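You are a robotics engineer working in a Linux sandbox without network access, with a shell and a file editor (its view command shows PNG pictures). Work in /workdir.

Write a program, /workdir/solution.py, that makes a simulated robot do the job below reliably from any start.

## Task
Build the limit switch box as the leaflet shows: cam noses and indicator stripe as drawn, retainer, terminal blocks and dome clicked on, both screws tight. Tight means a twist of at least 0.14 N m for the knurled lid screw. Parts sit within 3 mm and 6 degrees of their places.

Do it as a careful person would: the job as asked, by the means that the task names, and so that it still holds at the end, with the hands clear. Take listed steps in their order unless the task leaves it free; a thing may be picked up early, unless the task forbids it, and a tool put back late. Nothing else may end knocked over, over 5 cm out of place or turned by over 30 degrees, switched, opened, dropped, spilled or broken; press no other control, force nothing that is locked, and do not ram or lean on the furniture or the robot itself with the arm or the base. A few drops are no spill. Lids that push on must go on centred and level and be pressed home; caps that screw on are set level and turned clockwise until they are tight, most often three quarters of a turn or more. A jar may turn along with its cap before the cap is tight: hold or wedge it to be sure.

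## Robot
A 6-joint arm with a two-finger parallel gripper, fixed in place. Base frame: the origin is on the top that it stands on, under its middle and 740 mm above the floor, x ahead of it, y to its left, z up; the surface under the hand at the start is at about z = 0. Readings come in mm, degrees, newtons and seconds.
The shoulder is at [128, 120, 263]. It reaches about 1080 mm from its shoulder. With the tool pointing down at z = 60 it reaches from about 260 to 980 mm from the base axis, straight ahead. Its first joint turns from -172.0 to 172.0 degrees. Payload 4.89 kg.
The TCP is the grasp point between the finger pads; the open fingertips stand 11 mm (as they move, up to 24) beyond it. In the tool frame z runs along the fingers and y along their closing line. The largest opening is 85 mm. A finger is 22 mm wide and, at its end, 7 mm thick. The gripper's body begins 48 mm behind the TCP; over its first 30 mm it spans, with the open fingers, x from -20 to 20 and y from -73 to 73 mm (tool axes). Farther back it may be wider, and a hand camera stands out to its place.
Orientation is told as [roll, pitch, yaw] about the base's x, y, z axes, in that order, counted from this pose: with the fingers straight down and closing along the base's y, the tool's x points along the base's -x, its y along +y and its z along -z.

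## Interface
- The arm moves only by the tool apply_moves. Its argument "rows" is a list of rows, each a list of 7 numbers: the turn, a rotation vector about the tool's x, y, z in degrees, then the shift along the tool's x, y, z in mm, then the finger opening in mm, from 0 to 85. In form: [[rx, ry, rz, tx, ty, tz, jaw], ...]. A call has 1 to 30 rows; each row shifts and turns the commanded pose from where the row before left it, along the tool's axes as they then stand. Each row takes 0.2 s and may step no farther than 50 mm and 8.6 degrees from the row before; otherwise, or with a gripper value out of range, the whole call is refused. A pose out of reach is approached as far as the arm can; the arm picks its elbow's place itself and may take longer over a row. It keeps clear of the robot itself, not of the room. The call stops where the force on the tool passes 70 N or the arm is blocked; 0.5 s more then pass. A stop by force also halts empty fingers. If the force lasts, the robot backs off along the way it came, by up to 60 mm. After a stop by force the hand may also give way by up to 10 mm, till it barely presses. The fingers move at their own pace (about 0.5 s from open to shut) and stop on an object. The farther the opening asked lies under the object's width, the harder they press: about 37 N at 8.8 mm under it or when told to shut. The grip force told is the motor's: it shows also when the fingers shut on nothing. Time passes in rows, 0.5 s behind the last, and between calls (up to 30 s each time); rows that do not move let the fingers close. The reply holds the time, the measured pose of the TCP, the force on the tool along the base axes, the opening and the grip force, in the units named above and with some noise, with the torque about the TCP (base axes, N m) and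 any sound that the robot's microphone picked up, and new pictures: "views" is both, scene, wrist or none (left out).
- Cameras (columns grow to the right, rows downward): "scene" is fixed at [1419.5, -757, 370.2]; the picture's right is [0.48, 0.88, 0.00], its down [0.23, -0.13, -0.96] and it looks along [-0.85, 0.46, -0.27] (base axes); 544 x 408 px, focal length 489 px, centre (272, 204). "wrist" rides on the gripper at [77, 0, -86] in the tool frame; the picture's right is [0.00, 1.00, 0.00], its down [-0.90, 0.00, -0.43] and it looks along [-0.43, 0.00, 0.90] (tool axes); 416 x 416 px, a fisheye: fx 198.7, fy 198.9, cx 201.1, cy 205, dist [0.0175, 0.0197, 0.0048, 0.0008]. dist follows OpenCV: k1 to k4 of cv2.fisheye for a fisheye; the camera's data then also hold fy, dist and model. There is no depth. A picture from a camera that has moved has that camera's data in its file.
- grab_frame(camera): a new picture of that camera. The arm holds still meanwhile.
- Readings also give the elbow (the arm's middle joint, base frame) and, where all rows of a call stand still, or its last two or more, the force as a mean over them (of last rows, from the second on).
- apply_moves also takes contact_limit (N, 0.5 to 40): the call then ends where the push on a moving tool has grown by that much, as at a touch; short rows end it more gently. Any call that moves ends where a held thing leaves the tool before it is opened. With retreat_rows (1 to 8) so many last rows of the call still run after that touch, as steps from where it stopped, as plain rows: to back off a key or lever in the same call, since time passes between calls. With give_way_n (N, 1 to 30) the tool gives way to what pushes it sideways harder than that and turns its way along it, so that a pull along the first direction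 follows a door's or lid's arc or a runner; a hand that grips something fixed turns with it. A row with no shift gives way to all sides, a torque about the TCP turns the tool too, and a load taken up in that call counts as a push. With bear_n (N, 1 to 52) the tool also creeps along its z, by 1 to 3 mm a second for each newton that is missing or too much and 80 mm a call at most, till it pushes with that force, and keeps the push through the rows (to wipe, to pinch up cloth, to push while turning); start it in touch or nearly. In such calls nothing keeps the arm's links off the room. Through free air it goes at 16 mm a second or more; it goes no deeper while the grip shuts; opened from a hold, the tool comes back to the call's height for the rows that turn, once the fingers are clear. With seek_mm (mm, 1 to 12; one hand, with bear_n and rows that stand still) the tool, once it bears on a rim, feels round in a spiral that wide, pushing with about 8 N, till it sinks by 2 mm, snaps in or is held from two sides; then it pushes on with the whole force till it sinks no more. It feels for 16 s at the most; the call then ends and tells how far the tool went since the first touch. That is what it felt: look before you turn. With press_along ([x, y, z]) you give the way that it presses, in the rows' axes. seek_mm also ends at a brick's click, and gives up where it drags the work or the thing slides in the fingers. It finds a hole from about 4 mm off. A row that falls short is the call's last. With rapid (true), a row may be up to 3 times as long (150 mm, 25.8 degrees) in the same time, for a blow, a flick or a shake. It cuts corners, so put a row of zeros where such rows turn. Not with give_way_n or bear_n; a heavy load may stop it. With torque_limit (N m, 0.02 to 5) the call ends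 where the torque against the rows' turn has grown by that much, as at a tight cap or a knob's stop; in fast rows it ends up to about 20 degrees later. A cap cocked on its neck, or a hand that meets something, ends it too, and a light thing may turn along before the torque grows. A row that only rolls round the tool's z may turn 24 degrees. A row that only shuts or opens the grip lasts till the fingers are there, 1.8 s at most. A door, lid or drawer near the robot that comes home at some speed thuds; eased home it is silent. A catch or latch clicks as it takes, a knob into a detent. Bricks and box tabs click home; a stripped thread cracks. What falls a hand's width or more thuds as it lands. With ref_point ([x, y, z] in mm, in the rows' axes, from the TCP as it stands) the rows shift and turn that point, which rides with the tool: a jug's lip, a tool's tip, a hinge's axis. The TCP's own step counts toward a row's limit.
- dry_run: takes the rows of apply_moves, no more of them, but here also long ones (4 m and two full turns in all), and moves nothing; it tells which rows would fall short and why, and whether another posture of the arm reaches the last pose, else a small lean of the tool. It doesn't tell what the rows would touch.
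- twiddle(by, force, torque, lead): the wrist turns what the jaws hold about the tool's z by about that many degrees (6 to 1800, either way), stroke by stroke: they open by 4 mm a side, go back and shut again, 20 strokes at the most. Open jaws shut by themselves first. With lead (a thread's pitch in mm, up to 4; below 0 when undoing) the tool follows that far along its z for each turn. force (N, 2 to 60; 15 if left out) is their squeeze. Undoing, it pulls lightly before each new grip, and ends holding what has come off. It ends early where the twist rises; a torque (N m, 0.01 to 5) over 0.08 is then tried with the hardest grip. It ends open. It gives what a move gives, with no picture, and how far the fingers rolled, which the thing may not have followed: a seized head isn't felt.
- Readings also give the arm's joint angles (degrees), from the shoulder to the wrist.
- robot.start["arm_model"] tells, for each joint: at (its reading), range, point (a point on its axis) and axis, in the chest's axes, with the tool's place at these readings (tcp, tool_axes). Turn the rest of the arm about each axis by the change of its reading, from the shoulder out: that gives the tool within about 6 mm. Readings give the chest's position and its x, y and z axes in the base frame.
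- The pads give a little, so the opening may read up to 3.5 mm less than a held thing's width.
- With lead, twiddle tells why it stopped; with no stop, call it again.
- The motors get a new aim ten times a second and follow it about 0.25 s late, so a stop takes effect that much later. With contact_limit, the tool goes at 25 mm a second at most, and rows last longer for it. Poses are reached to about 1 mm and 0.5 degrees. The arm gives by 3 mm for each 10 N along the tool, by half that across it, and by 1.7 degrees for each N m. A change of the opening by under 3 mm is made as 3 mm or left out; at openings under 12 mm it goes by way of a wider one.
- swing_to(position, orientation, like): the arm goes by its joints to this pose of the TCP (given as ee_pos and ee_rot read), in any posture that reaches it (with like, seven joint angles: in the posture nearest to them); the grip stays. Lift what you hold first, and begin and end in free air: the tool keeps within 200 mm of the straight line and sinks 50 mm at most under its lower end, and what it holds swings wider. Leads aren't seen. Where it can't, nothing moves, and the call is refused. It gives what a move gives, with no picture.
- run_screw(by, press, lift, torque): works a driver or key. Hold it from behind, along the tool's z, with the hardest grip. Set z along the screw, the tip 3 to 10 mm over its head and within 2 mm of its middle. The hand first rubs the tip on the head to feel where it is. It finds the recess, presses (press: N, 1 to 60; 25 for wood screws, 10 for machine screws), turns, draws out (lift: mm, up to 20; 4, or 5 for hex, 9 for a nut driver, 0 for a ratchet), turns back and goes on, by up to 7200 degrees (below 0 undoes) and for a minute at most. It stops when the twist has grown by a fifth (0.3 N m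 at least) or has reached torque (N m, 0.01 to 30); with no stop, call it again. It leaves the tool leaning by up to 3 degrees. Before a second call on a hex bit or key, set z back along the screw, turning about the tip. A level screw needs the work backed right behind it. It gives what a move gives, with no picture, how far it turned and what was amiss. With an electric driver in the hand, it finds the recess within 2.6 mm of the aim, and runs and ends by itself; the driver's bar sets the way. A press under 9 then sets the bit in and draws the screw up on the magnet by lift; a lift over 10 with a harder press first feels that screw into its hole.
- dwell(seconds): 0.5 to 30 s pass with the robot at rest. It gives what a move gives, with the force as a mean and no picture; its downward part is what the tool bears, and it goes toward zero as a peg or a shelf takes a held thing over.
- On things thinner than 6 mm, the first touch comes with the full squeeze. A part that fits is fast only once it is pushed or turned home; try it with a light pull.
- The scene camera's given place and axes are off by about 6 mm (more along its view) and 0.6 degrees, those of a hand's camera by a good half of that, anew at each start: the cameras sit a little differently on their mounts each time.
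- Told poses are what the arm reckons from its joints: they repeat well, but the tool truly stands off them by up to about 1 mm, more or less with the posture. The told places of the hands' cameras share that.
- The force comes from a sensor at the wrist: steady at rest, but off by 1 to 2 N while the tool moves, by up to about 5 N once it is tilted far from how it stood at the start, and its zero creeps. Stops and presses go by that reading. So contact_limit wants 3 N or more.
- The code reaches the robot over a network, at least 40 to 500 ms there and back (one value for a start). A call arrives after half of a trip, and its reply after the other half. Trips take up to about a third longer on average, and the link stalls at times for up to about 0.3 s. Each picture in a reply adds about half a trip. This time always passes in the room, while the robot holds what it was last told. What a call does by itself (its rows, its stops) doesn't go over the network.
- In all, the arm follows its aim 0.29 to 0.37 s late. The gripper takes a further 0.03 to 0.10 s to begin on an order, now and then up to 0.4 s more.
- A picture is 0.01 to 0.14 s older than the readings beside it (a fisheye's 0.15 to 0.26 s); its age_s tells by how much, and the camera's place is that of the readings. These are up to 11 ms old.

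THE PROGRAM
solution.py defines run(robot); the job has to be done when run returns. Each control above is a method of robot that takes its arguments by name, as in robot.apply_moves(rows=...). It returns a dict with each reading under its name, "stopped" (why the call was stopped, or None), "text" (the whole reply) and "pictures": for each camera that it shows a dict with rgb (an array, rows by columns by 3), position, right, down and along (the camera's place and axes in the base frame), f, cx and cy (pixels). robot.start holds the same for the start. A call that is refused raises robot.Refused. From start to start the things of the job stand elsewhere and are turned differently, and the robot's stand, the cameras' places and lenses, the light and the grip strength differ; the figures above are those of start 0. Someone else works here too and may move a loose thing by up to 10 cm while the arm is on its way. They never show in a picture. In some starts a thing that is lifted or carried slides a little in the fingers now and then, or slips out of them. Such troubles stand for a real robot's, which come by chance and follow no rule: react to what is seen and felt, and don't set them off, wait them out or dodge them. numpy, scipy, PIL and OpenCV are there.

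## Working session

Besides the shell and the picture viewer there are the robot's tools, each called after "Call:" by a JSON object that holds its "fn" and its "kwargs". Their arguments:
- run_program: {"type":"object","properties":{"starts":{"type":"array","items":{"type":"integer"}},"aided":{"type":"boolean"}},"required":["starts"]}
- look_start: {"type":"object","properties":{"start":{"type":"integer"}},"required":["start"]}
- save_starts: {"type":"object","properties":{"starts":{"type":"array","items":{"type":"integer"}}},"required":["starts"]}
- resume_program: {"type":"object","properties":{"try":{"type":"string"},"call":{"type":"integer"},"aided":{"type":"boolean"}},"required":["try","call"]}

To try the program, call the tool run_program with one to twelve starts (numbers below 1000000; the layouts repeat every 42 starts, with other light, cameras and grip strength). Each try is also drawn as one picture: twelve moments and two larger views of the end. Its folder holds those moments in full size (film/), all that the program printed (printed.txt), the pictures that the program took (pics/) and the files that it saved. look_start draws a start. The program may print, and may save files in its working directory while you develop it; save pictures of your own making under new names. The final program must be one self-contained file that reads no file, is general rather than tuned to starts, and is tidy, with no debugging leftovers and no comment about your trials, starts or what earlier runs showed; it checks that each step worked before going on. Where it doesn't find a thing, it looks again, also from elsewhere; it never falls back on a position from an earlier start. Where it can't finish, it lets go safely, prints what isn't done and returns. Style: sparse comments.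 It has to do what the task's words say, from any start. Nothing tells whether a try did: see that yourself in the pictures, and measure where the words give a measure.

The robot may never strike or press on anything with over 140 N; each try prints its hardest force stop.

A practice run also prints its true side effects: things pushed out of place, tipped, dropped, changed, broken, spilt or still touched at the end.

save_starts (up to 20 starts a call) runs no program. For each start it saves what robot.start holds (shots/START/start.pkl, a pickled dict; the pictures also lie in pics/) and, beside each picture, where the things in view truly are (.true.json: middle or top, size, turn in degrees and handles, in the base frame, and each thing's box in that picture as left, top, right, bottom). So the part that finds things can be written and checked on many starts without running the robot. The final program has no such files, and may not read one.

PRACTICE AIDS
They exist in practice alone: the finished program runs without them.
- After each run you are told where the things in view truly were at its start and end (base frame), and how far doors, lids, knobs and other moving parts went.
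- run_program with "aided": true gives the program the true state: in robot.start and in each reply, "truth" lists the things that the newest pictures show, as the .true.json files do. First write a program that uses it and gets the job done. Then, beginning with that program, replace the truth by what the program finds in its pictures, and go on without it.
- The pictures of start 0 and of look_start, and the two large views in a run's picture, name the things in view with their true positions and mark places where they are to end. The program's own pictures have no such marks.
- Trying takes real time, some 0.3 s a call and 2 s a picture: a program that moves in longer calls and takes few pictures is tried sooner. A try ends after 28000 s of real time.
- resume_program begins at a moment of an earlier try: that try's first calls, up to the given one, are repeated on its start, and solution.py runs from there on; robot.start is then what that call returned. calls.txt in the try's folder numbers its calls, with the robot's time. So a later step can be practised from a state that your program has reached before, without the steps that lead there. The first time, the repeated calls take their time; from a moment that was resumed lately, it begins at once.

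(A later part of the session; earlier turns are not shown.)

```bash
cd /workdir; ls; ls src dev runs; wc -l src/*.py dev/*.py; cat src/10_geometry.py src/12_parts.py src/15_hand.py
```

```text
dev
pics
runs
shots
solution.py
src
start0
v
dev:
ba.py
base.py
devarm.py
e1.py
e2.py
joint.py
lib.py
measure.py
parts0.py
vis.py

runs:
002_start1
005_start0
006_start0
007_start6
008_start6
009_start6

src:
10_geometry.py
12_parts.py
15_hand.py
20_vision.py
30_arm.py
  174 src/10_geometry.py
   84 src/12_parts.py
   30 src/15_hand.py
  203 src/20_vision.py
   67 src/30_arm.py
   45 dev/ba.py
   39 dev/base.py
   12 dev/devarm.py
   36 dev/e1.py
   40 dev/e2.py
   19 dev/joint.py
   18 dev/lib.py
   52 dev/measure.py
   27 dev/parts0.py
   34 dev/vis.py
  880 total
"""Builds the limit switch box: finds every part with the hand camera, fits it and checks the result."""
import itertools

import cv2
import numpy as np
from scipy.spatial.transform import Rotation

EX, EY, EZ = np.eye(3)


# ---------------------------------------------------------------- geometry

def unit(v):
    v = np.asarray(v, float)
    return v / np.maximum(np.linalg.norm(v, axis=-1, keepdims=True), 1e-9)


def wrap(angle, period=360.0):
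    return (angle + period / 2) % period - period / 2


def frame(position=(0, 0, 0), turn=(0, 0, 0)):
    """A 4x4 pose from a position and a rotation vector in degrees."""
    pose = np.eye(4)
    pose[:3, :3] = Rotation.from_rotvec(np.array(turn, float), degrees=True).as_matrix()
    pose[:3, 3] = position
    return pose


def flat(x=0.0, y=0.0, z=0.0, yaw=0.0):
    return frame((x, y, z), (0, 0, yaw))


def spin(axis, angle):
    return frame(turn=np.asarray(axis) * angle)


def inv(pose):
    out = np.eye(4)
    out[:3, :3] = pose[:3, :3].T
    out[:3, 3] = -pose[:3, :3].T @ pose[:3, 3]
    return out


def carry(pose, points):
    return np.asarray(points, float) @ pose[:3, :3].T + pose[:3, 3]


def turn_of(pose):
    return Rotation.from_matrix(pose[:3, :3]).as_rotvec(degrees=True)


def yaw_of(pose):
    return np.degrees(np.arctan2(pose[1, 0] - pose[0, 1], pose[0, 0] + pose[1, 1]))


def tilt_of(pose):
    return np.degrees(np.arccos(np.clip(pose[2, 2], -1, 1)))


def apart(a, b):
    """Distance and angle between two poses."""
    return np.linalg.norm(a[:3, 3] - b[:3, 3]), np.linalg.norm(turn_of(inv(a) @ b))


def placed(pose, position):
    out = pose.copy()
    out[:3, 3] = position
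    return out


def raised(pose, height):
    return flat(z=height) @ pose


def circle(radius, x=0.0, y=0.0, n=32):
    a = np.arange(n) * 2 * np.pi / n
    return np.c_[x + radius * np.cos(a), y + radius * np.sin(a)]


def hull(*outlines):
    points = np.vstack(outlines).astype(np.float32)
    return cv2.convexHull(points)[:, 0].astype(float)


def rect(length, width, corner=0.0, x=0.0, y=0.0):
    signs = np.array([[1, 1], [-1, 1], [-1, -1], [1, -1]])
    centres = signs * [length / 2 - corner, width / 2 - corner] + [x, y]
    return hull(*(circle(corner, *c, n=16) for c in centres)) if corner else centres


class Shape:
    """A rigid thing as convex prisms, with sample points on the edges that a camera can see."""

    def __init__(self, spacing=1.5):
        self.spacing = spacing
        self.solids, self.corners, self.rows = [], [], []

    def _add(self, point, along, face_a, face_b, smooth, weight, pose):
        rotate = pose[:3, :3].T
        n = len(point)
        self.rows.append(np.c_[carry(pose, point), along @ rotate, face_a @ rotate, face_b @ rotate,
                               np.broadcast_to(smooth, n), np.full(n, weight)])

    def ring(self, outline, z, facing=1, hole=False, weight=1.0, pose=np.eye(4)):
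        """The rim of a face at this height; a hole or a marking shows only from the face's side."""
        sides = np.roll(outline, -1, 0) - outline
        run = np.r_[0, np.cumsum(np.linalg.norm(sides, axis=1))]
        n = max(12, 4 * round(run[-1] / self.spacing / 4))
        at = (np.arange(n) + 0.5) * run[-1] / n
        i = np.searchsorted(run, at) - 1
        along = np.c_[unit(sides)[i], np.zeros(n)]
        point = np.c_[outline[i], np.full(n, z)] + along * (at - run[i])[:, None]
        cap = np.tile(EZ * facing, (n, 1))
        self._add(point, along, cap, cap if hole else np.cross(along, EZ), 0, weight, pose)
        return self

    def prism(self, outline, low, high, weight=1.0, rims=(1, 1), pose=np.eye(4)):
        sides = unit(np.roll(outline, -1, 0) - outline)
        outward = np.c_[sides[:, 1], -sides[:, 0], np.zeros(len(sides))]
        normals = np.r_[outward, [EZ, -EZ]] @ pose[:3, :3].T
        offsets = np.r_[(outward[:, :2] * outline).sum(1), high, -low] + normals @ pose[:3, 3]
        self.solids.append((normals, offsets))
        self.corners.append(carry(pose, [(*p, z) for z in (low, high) for p in outline]))
        if weight:
            for z, facing, share in zip((low, high), (-1, 1), rims):
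                if share:
                    self.ring(outline, z, facing, weight=weight * share, pose=pose)
            n = max(1, round((high - low) / self.spacing) - 1)
            before = np.roll(outward, 1, 0)
            for z in np.linspace(low, high, n + 2)[1:-1]:
                self._add(np.c_[outline, np.full(len(outline), z)], np.tile(EZ, (len(outline), 1)),
                          before, outward, (before * outward).sum(1) > 0.7, weight, pose)
        return self

    def edges(self, pose, eye, screens=()):
        """Visible edge samples in the shape's frame: points, directions, weights, and which are outline."""
        if len(self.rows) > 1:
            self.rows = [np.vstack(self.rows)]
        rows = self.rows[0]
        local_eye = carry(inv(pose), eye)
        sight = local_eye - rows[:, :3]
        a, b = (rows[:, 6:9] * sight).sum(1) > 0, (rows[:, 9:12] * sight).sum(1) > 0
        keep = np.where(rows[:, 12] > 0, a != b, a | b)
        rows, outline = rows[keep], (a != b)[keep]
        start = rows[:, :3] + 0.15 * (rows[:, 6:9] + rows[:, 9:12])
        clear = ~self.hides(start, local_eye)
        for other, where in screens:
            clear &= ~other.hides(carry(inv(where) @ pose, start), carry(inv(where), eye))
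        rows = rows[clear]
        return rows[:, :3], rows[:, 3:6], rows[:, 13], outline[clear]

    def hides(self, points, eye):
        hidden = np.zeros(len(points), bool)
        for normals, offsets in self.solids:
            start = points @ normals.T - offsets
            slope = normals @ eye - offsets - start
            at = -start / np.where(np.abs(slope) < 1e-9, 1e-9, slope)
            enter = np.where(slope < 0, at, 0).max(1, initial=0)
            hidden |= enter < np.where(slope >= 0, at, 1).min(1, initial=1)
        return hidden

    def gap(self, points):
        """Roughly how far each point stands outside the shape."""
        return np.min([(points @ normals.T - offsets).max(1) for normals, offsets in self.solids], axis=0)

    @property
    def points(self):
        return np.vstack(self.corners)

    @property
    def middle(self):
        points = self.points
        return (points.min(0) + points.max(0)) / 2


# ---------------------------------------------------------------- the kit
# Box frame: x runs from the switch posts to the terminal rail, the cable glands face -y.
# A part's frame has its origin under its middle, with z up as it is fitted.

def housing_shape():
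    shape = Shape(2.0).ring(rect(130.2, 88.1, 10.3), 34.4, hole=True).ring(rect(117.7, 75.5, 4), 38.4, hole=True)
    for side in (1, -1):
        shape.prism(rect(120, 2.6, y=side * 39.4), 9, 38.1, 0).prism(rect(2.6, 78, x=side * 60.5), 9, 38.1, 0)
        shape.prism(rect(112, 3, y=side * 42.3), 9, 34.1, 0).prism(rect(3, 70, x=side * 63.3), 9, 34.1, 0)
        shape.prism(hull(circle(7.45, side * 72), rect(1, 14.9, x=side * 64)), 9, 34.1, 0)
        shape.ring(circle(7.45, side * 72), 34.1, hole=True, weight=0.7).ring(circle(3, side * 72), 34.1, hole=True)
        shape.prism(circle(2, -40, side * 11, 16), 35, 68, rims=(0, 1))
    shape.prism(rect(18, 34, 1, x=-40), 20, 35, rims=(0, 1))
    shape.prism(circle(11.7), 20, 28.3, rims=(0, 1)).ring(circle(8.35), 28.3, hole=True)
    shape.prism(rect(27.5, 65.7, x=38), 23, 25, rims=(0, 1))
    return shape.prism(rect(196, 112, 3), 0, 9, 0)


def stand_shape():
    shape = Shape(2.0).prism(rect(150, 39.4, 4.5, x=50), 0, 28)
    return shape.ring(circle(3.1, 50), 28, hole=True).ring(circle(3.1, 100), 28, hole=True)


def bush_shape():
    shape = Shape(1.0).prism(circle(10.7), 11, 18).prism(circle(7.6), 0, 11, rims=(1, 0))
    return shape.ring(circle(5.2), 18, hole=True).ring(circle(5.2), 0, -1, hole=True)


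def shaft_shape():
    shape = Shape(1.5).prism(rect(10, 10), 24, 54, rims=(0, 1)).prism(circle(4.5), 54, 81, rims=(0, 1))
    return shape.prism(rect(6, 6), 81, 93, rims=(0, 1)).prism(circle(4.5), 0, 24, rims=(0, 0))


def cam_shape():
    shape = Shape(1.0).prism(hull(circle(11.4), circle(4, 12.8, n=16)), 0, 9)
    return shape.ring(rect(10.4, 10.4), 9, hole=True).ring(rect(10.4, 10.4), 0, -1, hole=True)


def spacer_shape():
    return Shape(1.0).prism(circle(10.5), 0, 9).ring(circle(7.6), 9, hole=True).ring(circle(7.6), 0, -1, hole=True)


def plate_shape(width, height, faces=(1, -1)):
    shape = Shape(1.0).prism(rect(width, 33.9, 2.2), 0, height)
    for side, facing in itertools.product((1, -1), faces):
        shape.ring(circle(2.2, 0, side * 11), height * (facing > 0), facing, hole=True)
    return shape


def switch_shape():
    shape = plate_shape(17.7, 10).prism(circle(2.5, 19, 6, 16), 2.5, 7.5)
    for y in (-9, 0, 9):
        shape.prism(rect(7, 1, x=-12.4, y=y), 3, 7, 0.3)
    return shape


def block_shape():
    shape = Shape(1.0).prism(rect(24, 15, 0.8), 0, 22).ring(rect(24.1, 15.1), 7)
    shape.ring(rect(6.4, 6.4), 0, -1, hole=True)
    return shape.ring(circle(2.5, 6), 22, hole=True).ring(circle(2.5, -6), 22, hole=True)


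def lid_shape():
    shape = Shape(2.0).prism(rect(130.1, 88.1, 10.3), 0, 45).ring(circle(5), 59, hole=True)
    shape.prism(circle(22.3), 45, 49, 0.5, rims=(0, 1)).prism(circle(17.6), 49, 59, 0.5, rims=(0, 1))
    for side in (1, -1):
        shape.prism(hull(circle(7.45, side * 72), rect(1, 14.9, x=side * 64)), 0, 45)
        shape.ring(circle(3.3, side * 72), 45, hole=True)
    return shape


def screw_shape():
    shape = Shape(1.0).prism(circle(8.6), 55, 67).prism(circle(2.5, n=16), 13, 55, rims=(0, 0))
    return shape.prism(circle(2.1, n=16), 0, 13, rims=(1, 0))


def drum_shape():
    return Shape(1.0).prism(circle(15), 0, 16).ring(rect(28, 5), 16, hole=True).ring(rect(6.5, 6.5), 0, -1, hole=True)


def dome_shape():
    return Shape(1.0).prism(circle(20.6), 0, 26).ring(circle(17.8), 26, hole=True, weight=0.3)


def finger_tip(opening):
    """How far the fingertips stand beyond the TCP."""
    return np.sqrt(57.15 ** 2 - (opening / 2 - 5.5) ** 2) - 32.7


HAND_SHAPES = {}
SIDEWAYS = np.array([[0, 0, 1, 0], [1, 0, 0, 0], [0, 1, 0, 0], [0, 0, 0, 1]], float)


def hand_shape(opening):
    """Fingers, links and body in the tool frame; outlines are in y and z."""
    key = round(opening * 2) / 2
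    if key not in HAND_SHAPES:
        y, tip = key / 2, finger_tip(key)
        knuckle = 66 + key * 0.05
        pieces = [(11.0, [(y, tip), (y + 7, tip), (y + 7, tip - 38), (y, tip - 38)]),
                  (8.0, [(y + 7, tip - 6), (y + 13.5, tip - 8), (y + 13.5, tip - 40), (y + 7, tip - 40)]),
                  (14.0, [(y + 2, tip - 38), (y + 14, tip - 38), (y + 31, tip - 45), (knuckle, -72),
                          (knuckle - 6, -88), (y + 2, tip - 50)]),
                  (20.0, [(y + 1, tip - 38), (y + 13, tip - 38), (y + 13, tip - 50), (20, -85), (5, -85),
                          (y + 1, tip - 50)])]
        shape = Shape()
        for (half, outline), side in itertools.product(pieces, (1, -1)):
            shape.prism(hull(np.array(outline) * [side, 1]), -half, half, weight=0, pose=SIDEWAYS)
        shape.prism(hull([(-25, -48), (25, -48), (43, -78), (-43, -78), (38, -100), (-38, -100)]), -15, 15,
                    weight=0, pose=SIDEWAYS)
        HAND_SHAPES[key] = shape
    return HAND_SHAPES[key]
```

```bash
cd /workdir; cat src/20_vision.py src/30_arm.py dev/lib.py dev/devarm.py dev/e2.py
```

```text
# ---------------------------------------------------------------- pictures

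class View:
    """A fisheye picture, the hand's pose when it was taken, and the camera's true seat on its mount."""

    def __init__(self, picture, tool, opening, mount):
        self.rgb = picture["rgb"].astype(np.float32)
        self.smooth = cv2.GaussianBlur(self.rgb, (0, 0), 0.7)
        self.told = np.eye(4)
        axes = np.column_stack([picture[k] for k in ("right", "down", "along")])
        self.told[:3, :3] = Rotation.from_matrix(axes).as_matrix()
        self.told[:3, 3] = picture["position"]
        self.focal = np.array([picture["f"], picture["fy"]])
        self.centre = np.array([picture["cx"], picture["cy"]])
        self.dist = np.r_[1, picture["dist"]][::-1]
        self.tool, self.opening, self.mount = tool, opening, mount
        self.tensor = None

    @property
    def pose(self):
        return self.told @ self.mount

    @property
    def eye(self):
        return self.pose[:3, 3]

    def pixels(self, local):
        radius = np.maximum(np.hypot(local[..., 0], local[..., 1]), 1e-6)
        angle = np.arctan2(radius, local[..., 2])
        scale = np.minimum(angle * np.polyval(self.dist, angle * angle), 3) / radius
        return self.centre + self.focal * local[..., :2] * scale[..., None]

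    def project(self, points):
        return self.pixels(carry(inv(self.pose), points))

    def inside(self, pixels, margin=5):
        height, width = self.rgb.shape[:2]
        return ((pixels > margin).all(-1) & (pixels < [width - margin, height - margin]).all(-1)
                & (np.linalg.norm(pixels - self.centre, axis=-1) < 1.11 * self.focal[0] - margin))

    def sample(self, pixels):
        grid = pixels.astype(np.float32).reshape(-1, pixels.shape[-2], 2)
        found = cv2.remap(self.smooth, grid, None, cv2.INTER_LINEAR, borderMode=cv2.BORDER_REPLICATE)
        return found.reshape(*pixels.shape[:-1], 3)

    def contour(self, shape, pose, screens=(), behind_hand=True):
        """The model's visible edges: world points, pixels, pixel normals and weights."""
        if behind_hand:
            screens = [*screens, (hand_shape(self.opening), self.tool)]
        local, along, weight, outline = shape.edges(pose, self.eye, screens)
        points = carry(pose, local)
        pixels = self.project(points)
        step = self.project(carry(pose, local + along)) - pixels
        normals = unit(step) @ np.array([[0.0, 1.0], [-1.0, 0.0]])
        size = np.linalg.norm(step, axis=1)
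        keep = self.inside(pixels) & (size > 40 / np.linalg.norm(points - self.eye, axis=1))
        # A crease that nearly coincides with an outline can't be told from it.
        inner, outer = np.flatnonzero(keep & ~outline), np.flatnonzero(keep & outline)
        if len(inner) and len(outer):
            delta = pixels[outer][None] - pixels[inner][:, None]
            across = np.abs((delta * normals[inner][:, None]).sum(2))
            near = (across < 2.5) & ((delta ** 2).sum(2) < 9 + (shape.spacing * size[inner, None] / 2) ** 2)
            keep[inner[(near & (np.abs(normals[inner] @ normals[outer].T) > 0.9)).any(1)]] = False
        return points[keep], pixels[keep], normals[keep], weight[keep]

    def seek(self, pixels, normals, reach):
        """Offsets along the normals to the likeliest picture edges, and how plain those edges are."""
        steps = np.arange(-reach - 1, reach + 1.01, 0.5)
        line = pixels[:, None] + normals[:, None] * steps[:, None]
        side = normals[:, None, ::-1] * [1, -1]
        colours = self.sample(np.stack([line - side, line, line + side])).mean(0)
        slope = np.linalg.norm(colours[:, 2:] - colours[:, :-2], axis=2)
        mid = slope[:, 1:-1]
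        peak = (mid >= slope[:, :-2]) & (mid > slope[:, 2:])
        rank = peak * np.sqrt(mid) * np.exp(-(steps[2:-2] / reach) ** 2)
        i, row = rank.argmax(1), np.arange(len(pixels))
        a, b, c = slope[row, i], slope[row, i + 1], slope[row, i + 2]
        offset = steps[i + 2] + 0.25 * (a - c) / np.minimum(a - 2 * b + c, -1e-6)
        found = peak[row, i]
        return np.where(found, offset, 0), found * b ** 2 / (b ** 2 + 15 ** 2)

    def flow(self, points, normals, pivot):
        """How pixels move along their normals as the points shift (mm) or turn (degrees) about the pivot."""
        base = self.project(points)
        shift = np.stack([((self.project(points + 0.01 * e) - base) * normals).sum(1) for e in np.eye(3)], 1) * 100
        return np.c_[shift, np.radians(np.cross(points - pivot, shift))]

    def agreement(self, pixels, normals):
        """How strongly the picture changes across these normals, less how it changes along them."""
        if self.tensor is None:
            gx, gy = (cv2.Sobel(self.smooth, cv2.CV_32F, *d, scale=0.125) for d in ((1, 0), (0, 1)))
            xx, yy, xy = (gx * gx).sum(2), (gy * gy).sum(2), (gx * gy).sum(2)
            self.tensor = np.dstack([xx - yy, 2 * xy]) / (np.sqrt((xx + yy) * (xx + yy + 15 ** 2)) + 4)[..., None]
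        grid = pixels.astype(np.float32).reshape(-1, pixels.shape[-2], 2)
        field = cv2.remap(self.tensor, grid, None, cv2.INTER_LINEAR).reshape(pixels.shape)
        return (field[..., 0] * (normals[:, 0] ** 2 - normals[:, 1] ** 2)
                + field[..., 1] * 2 * normals[:, 0] * normals[:, 1])


def nudged(pose, step, pivot):
    return frame(pivot + step[:3], step[3:]) @ frame(-pivot) @ pose


def match_score(shape, pose, views, screens=()):
    """The share of the model's visible edges that the pictures show, from 0 to 1."""
    total = count = 0.0
    for view in views:
        _, pixels, normals, weight = view.contour(shape, pose, screens)
        if len(pixels):
            offset, plain = view.seek(pixels, normals, 2)
            aligned = np.clip(view.agreement(pixels + normals * offset[:, None], normals) * 4, 0, 1)
            total += (weight * np.sqrt(plain) * aligned * np.exp(-(offset / 1.1) ** 2)).sum()
            count += weight.sum()
    return total / (count + 5)


def refine(shape, pose, views, spread, screens=(), reaches=(3, 2, 1.5, 1.5), axes=np.eye(3), prior=None):
    """Pulls the model onto the pictures' edges. spread: the doubt in mm and degrees about the given axes."""
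    basis = np.kron(np.eye(2), axes) * spread
    prior = pose if prior is None else prior
    for reach in reaches:
        pivot = carry(pose, shape.middle)
        rows = []
        for view in views:
            points, pixels, normals, weight = view.contour(shape, pose, screens)
            if len(points):
                offset, plain = view.seek(pixels, normals, reach)
                rows.append(np.c_[view.flow(points, normals, pivot) @ basis, offset, weight * plain])
        if not rows:
            break
        gone = np.r_[pivot - carry(prior, shape.middle), turn_of(pose @ inv(prior))]
        step = robust_step(np.vstack(rows), reach, np.linalg.pinv(basis) @ gone)
        pose = nudged(pose, basis @ step, pivot)
    return pose


def robust_step(rows, reach, gone):
    """Solves rows of [slopes, offset, weight] for a step in units of the prior's spread."""
    slopes, offset, weight = rows[:, :-2], rows[:, -2], rows[:, -1]
    step = np.zeros(slopes.shape[1])
    for _ in range(5):
        trust = weight / (1 + ((offset - slopes @ step) / (0.35 * reach)) ** 2)
        step = np.linalg.solve(slopes.T @ (slopes * trust[:, None]) + np.eye(len(step)),
                               slopes.T @ (trust * offset) - gone)
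    return step


def shift_grid(radius, step, a=EX, b=EY):
    line = np.arange(-int(radius / step), int(radius / step) + 1) * step
    grid = np.array([u * a + v * b for u in line for v in line])
    return grid[np.linalg.norm(grid, axis=1) <= radius + 1e-6]


def scan(shape, poses, views, shifts, screens=(), keep=3):
    """The poses, each at its best shift, whose edges agree best with the pictures."""
    found = []
    for pose in poses:
        total, count = np.zeros(len(shifts)), 8.0
        for view in views:
            points, pixels, normals, weight = view.contour(shape, pose, screens)
            some = slice(None, None, 1 + len(points) // 160)
            points, pixels, normals, weight = points[some], pixels[some], normals[some], weight[some]
            if len(points):
                slopes = np.stack([view.project(points + e) - pixels for e in np.eye(3)])
                total += view.agreement(pixels + np.tensordot(shifts, slopes, 1), normals) @ weight
                count += weight.sum()
        best = total.argmax()
        found.append((total[best] / count, frame(shifts[best]) @ pose))
    return [pose for _, pose in sorted(found, key=lambda item: -item[0])[:keep]]


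ON_TABLE = np.array([3, 3, 0.5, 0, 0, 10])


def locate(shape, poses, views, radius, screens=(), spread=ON_TABLE, keep=3):
    """The best fit near any of the poses, and its score."""
    step = min(np.linalg.norm(view.eye - poses[0][:3, 3]) for view in views) / 160
    starts = scan(shape, poses, views, shift_grid(radius, max(step, radius / 22)), screens, keep)
    fits = [refine(shape, pose, views, spread, screens) for pose in starts]
    return max(((pose, match_score(shape, pose, views, screens)) for pose in fits), key=lambda fit: fit[1])


def calibrate(shape, pose, views, fingers):
    """Finds the camera's seat on its mount together with the pose of a fixed thing seen from many sides."""
    spread = np.array([3, 3, 0.5, 0.05, 0.05, 3, 4, 4, 4, 0.4, 0.4, 0.4])
    for reach in (5, 4, 3, 2, 2, 1.5, 1.5):
        pivot, rows = carry(pose, shape.middle), []
        for view in views:
            for thing, where, moves in ((shape, pose, 1), (fingers, view.tool, 0)):
                points, pixels, normals, weight = view.contour(thing, where, behind_hand=moves)
                if len(points):
                    offset, plain = view.seek(pixels, normals, reach)
                    seat = -view.flow(points, normals, view.eye) @ np.kron(np.eye(2), view.pose[:3, :3])
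                    rows.append(np.c_[np.c_[moves * view.flow(points, normals, pivot), seat] * spread, offset,
                                      weight * plain])
        mount = views[0].mount
        gone = np.r_[0, 0, pose[2, 3], turn_of(pose)[:2], 0, mount[:3, 3], turn_of(mount)] / spread
        step = robust_step(np.vstack(rows), reach, gone) * spread
        pose = nudged(pose, step[:6], pivot)
        mount[:] = mount @ frame(step[6:9], step[9:])
    return pose


# ---------------------------------------------------------------- the arm

DOWN = spin(EY, 180)
CAMERA_AT = np.array([77.0, 0, -86])
STILL = [0.0] * 6


class Arm:
    """Keeps track of the commanded pose and turns poses into rows."""

    def __init__(self, robot):
        self.robot = robot
        self.mount = np.eye(4)
        self.read(robot.start)
        self.aim, self.jaw, self.trust = self.pose.copy(), 85.0, 4

    def read(self, reply):
        self.reply = reply
        self.pose = placed(DOWN, reply["ee_pos"])
        self.pose[:3, :3] = Rotation.from_euler("xyz", reply["ee_rot"], degrees=True).as_matrix() @ DOWN[:3, :3]
        self.opening, self.joints = reply["opening"], np.array(reply["joint angles"])
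        self.force = np.array(reply.get("mean force", reply["contact_force"]))
        self.stopped = reply["stopped"]
        return reply

    def rows(self, path, speed):
        rows, at = [], self.aim
        for goal in path:
            distance, angle = apart(at, goal)
            turn = turn_of(inv(at) @ goal)
            roll_only = distance < 0.01 and np.abs(turn[:2]).max() < 1e-6
            n = int(np.ceil(max(distance / (0.2 * speed), angle / (20 if roll_only else 8.4), 1e-6)))
            shift = (goal[:3, 3] - at[:3, 3]) / n
            for _ in range(n):
                rows.append([*(turn / n), *(shift @ at[:3, :3])])
                at = placed(at @ frame(turn=turn / n), at[:3, 3] + shift)
        return rows

    def send(self, rows, **options):
        return self.read(self.robot.apply_moves(rows=[[*map(float, row), float(self.jaw)] for row in rows], **options))

    def move(self, *path, speed=245, settle=0, **options):
        """Follows the poses; tells whether it got to the last one."""
        rows = self.rows(path, speed) + [STILL] * settle
        for first in range(0, len(rows), 30):
            self.send(rows[first:first + 30], **options)
            if self.stopped:
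                self.lose_aim(turned=any(apart(self.aim, goal)[1] > 0.3 for goal in path))
                return False
        self.aim = path[-1].copy()
        if settle and not options:
            self.trust = min(self.trust + 1, 4)
            self.aim[:3, 3] += (self.pose[:3, 3] - self.aim[:3, 3]) / self.trust
        return True

    def lose_aim(self, turned=True):
        self.aim, self.trust = placed(self.pose if turned else self.aim, self.pose[:3, 3]), 1

    def grip(self, opening):
        self.jaw = float(np.clip(opening, 0, 85))
        self.send([STILL] * 3)

    def look(self):
        picture = self.robot.grab_frame(camera="wrist")["pictures"]["wrist"]
        return View(picture, self.pose.copy(), self.opening, self.mount)
import glob,pickle,sys,json,time
sys.path.insert(0,'/workdir/dev')
from vis import mont,grid,plane
for _f in sorted(glob.glob('/workdir/src/*.py')): exec(compile(open(_f).read(),_f,'exec'))
def mk(l,mount):
    T=np.eye(4);T[:3,:3]=l['R'];T[:3,3]=l['p'];v=View(l['pic'],T,l['opening'],mount);v.tag=l['tag'];return v
def crop(v,P,half,n=400):
    c=v.project(np.array([P],float))[0];s=n/(2*half)
    M=np.array([[s,0,n/2-s*c[0]],[0,s,n/2-s*c[1]]])
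    return cv2.warpAffine(v.rgb.astype(np.uint8),M,(n,n),flags=cv2.INTER_CUBIC),M
def draw(v,items,P=None,mm=None,n=400,seek=False):
    P=items[0][1][:3,3] if P is None else np.array(P,float)
    mm=mm or 1.35*np.abs(items[0][0].points).max()+4
    im,M=crop(v,P,min(208,mm*200/np.linalg.norm(P-v.eye)),n)
    for it in items:
        _,px,nr,w=v.contour(it[0],it[1],it[2] if len(it)>2 else ())
        for p in px@M[:,:2].T+M[:,2]: cv2.circle(im,(int(p[0]*8),int(p[1]*8)),8,(255,0,255),-1,cv2.LINE_AA,3)
    return im
import pickle
LOG=[]
_look=Arm.look
def _logged(self,tag=''):
    d=self.robot.grab_frame(camera="wrist");picture=d["pictures"]["wrist"]
    LOG.append(dict(tag=tag,pic=picture,p=self.pose[:3,3].copy(),R=self.pose[:3,:3].copy(),opening=self.opening,truth=d.get('truth'),t=self.reply['time_s'],mount=self.mount.copy()))
    return View(picture,self.pose.copy(),self.opening,self.mount)
Arm.look=_logged
def save(): pickle.dump(LOG,open('log.pkl','wb'))
def show(a,tag=''):
    r=a.reply;extra=[l for l in r['text'].split('\n') if not l.startswith(('time_s','ee_','contact_f','mean f','torque:','opening','grasp_f','joint','elbow','chest'))]
    print(f"{tag:14s} t={r['time_s']} p={r['ee_pos']} r={r['ee_rot']} F={a.force.round(1).tolist()} T={r['torque']} o={r['opening']} g={r['grasp_force']}",' | '.join(extra).replace("the force on the tool changed by as much as was asked; the commanded pose now lies on the row's line, as far along as the tool got",'touch'))
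H=flat(549.5,-319.75,0,0.03)
def tool(yaw,p): return placed(flat(yaw=yaw)@DOWN,p)
def hop(a,T,z=150):
    p=a.aim[:3,3];y0=yaw_of(a.aim@inv(DOWN));y1=yaw_of(T@inv(DOWN));f=lambda y:(y+215)%360-215
    z=max(z,p[2]);path=[placed(a.aim,[p[0],p[1],z])]
    if abs(f(y0)-f(y1))>170: path.append(tool((f(y0)+f(y1))/2,[*(p[:2]+T[:2,3])/2,z]))
    a.move(*path,placed(T,[*T[:2,3],max(z,T[2,3])]),T,settle=3)
def see(a,shape,guess,yaw,h=125,tag='',**k):
    T=tool(yaw,[0,0,0]);c=carry(guess,shape.middle);T=placed(T,np.array([c[0],c[1],h])-T[:3,:3]@(CAMERA_AT-[25,0,0]))
    hop(a,T);v=a.look(tag);pose,s=locate(shape,[guess],[v],7,**k);print('see',tag,pose[:3,3].round(2),round(yaw_of(pose),1),round(s,2));return pose
def pick(a,shape,pose,yaw,width,tipz,tag):
    """yaw: tool yaw in part frame"""
    G=pose@tool(yaw,[0,0,tipz+finger_tip(width)]);G[2,3]=tipz+finger_tip(width)
    a.jaw=width+12;hop(a,raised(G,30));a.move(G,speed=60,settle=2);show(a,'at grasp')
    a.grip(0);show(a,'closed');v=a.look(tag+'_closed');held=inv(a.pose)@placed(pose,[*pose[:2,3],0]);print('  held0',held[:3,3].round(2),round(yaw_of(held@DOWN),1))
    a.move(raised(a.aim,35),settle=3);show(a,'lifted');return inhand(a,shape,held,tag+'_lifted')
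def inhand(a,shape,held,tag):
    v=a.look(tag);p=refine(shape,a.pose@held,[v],np.array([2,2,.1,.1,.1,3]),axes=a.pose[:3,:3]);h=inv(a.pose)@p
    p2=refine(shape,p,[v],np.array([3,2,3,.1,5,3]),axes=a.pose[:3,:3]);h2=inv(a.pose)@p2
    print('  held ',h[:3,3].round(2),round(yaw_of(h@DOWN),1),round(match_score(shape,p,[v]),2),' free',h2[:3,3].round(2),turn_of(h2@inv(h)).round(1));return h
def put(a,shape,held,seat,entry,tag,press=0,width=0):
    T=seat@inv(held);hop(a,raised(T,entry+5),max(150,T[2,3]+entry+15));held=inhand(a,shape,held,tag+'_hover');T=seat@inv(held)
    a.move(raised(T,entry+3),settle=2);show(a,'hover');print('  err',(a.pose[:3,3]-T[:3,3]).round(2),turn_of(a.pose@inv(T)).round(2))
    for k in range(8):
        ok=a.move(raised(T,-3),speed=15,contact_limit=6+3*k);show(a,f'down {a.pose[2,3]-T[2,3]:.1f}')
        if ok or a.pose[2,3]-T[2,3]<1.5: break
    a.send([STILL]*10,bear_n=press or 8);show(a,f'bear {a.pose[2,3]-T[2,3]:.1f}');a.lose_aim(False)
    a.look(tag+'_seated');a.grip(a.opening+6);show(a,'open');a.move(raised(a.aim,entry+25),speed=100,settle=3);a.look(tag+'_after')
def run(robot):
  try:
    a=Arm(robot);a.mount[:]=frame([4.25,4.0,2.7],[-.15,-.15,.14]);TZ=-.7
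    s=bush_shape();p=see(a,s,flat(867,-92,TZ),0,tag='bush');h=pick(a,s,placed(np.eye(4),p[:3,3]),0,21.4,11.5,'bush');put(a,s,h,H@flat(z=17),12,'bush',20)
    s=shaft_shape();G=tool(0,[714.4,-204.7,80+24]);a.jaw=25;hop(a,G,150);a.look('shaft_pre');a.grip(0);show(a,'closed');a.look('shaft_closed')
    h=inv(a.pose)@flat(714.4,-204.7,4);a.move(raised(a.aim,50),speed=60,settle=3);show(a,'lifted');h=inhand(a,s,h,'shaft_lifted')
    T=a.aim.copy();hop(a,tool(0,[450,-520,200]));hop(a,tool(-60,[60,-620,270]));LOG.append(dict(tag='scene',pic=robot.grab_frame(camera='scene')['pictures']['scene'],p=a.pose[:3,3].copy()))
    put(a,s,h,H@flat(z=11),25,'shaft',10)
    s=cam_shape();p=see(a,s,flat(703.9,-424.1,TZ,81.7),-90,tag='red');h=pick(a,s,p,-180,22.8,1.5,'red');put(a,s,h,H@flat(z=35,yaw=180),70,'red')
    s=spacer_shape();p=see(a,s,flat(641,-145,TZ),90,tag='spacer');h=pick(a,s,placed(np.eye(4),p[:3,3]),0,21,1.5,'spacer');put(a,s,h,H@flat(z=44),61,'spacer')
    s=cam_shape();p=see(a,s,flat(728,-371.2,TZ,108),-90,tag='green');h=pick(a,s,p,-180,22.8,1.5,'green');put(a,s,h,H@flat(z=53,yaw=-90),52,'green')
  finally: save()
```

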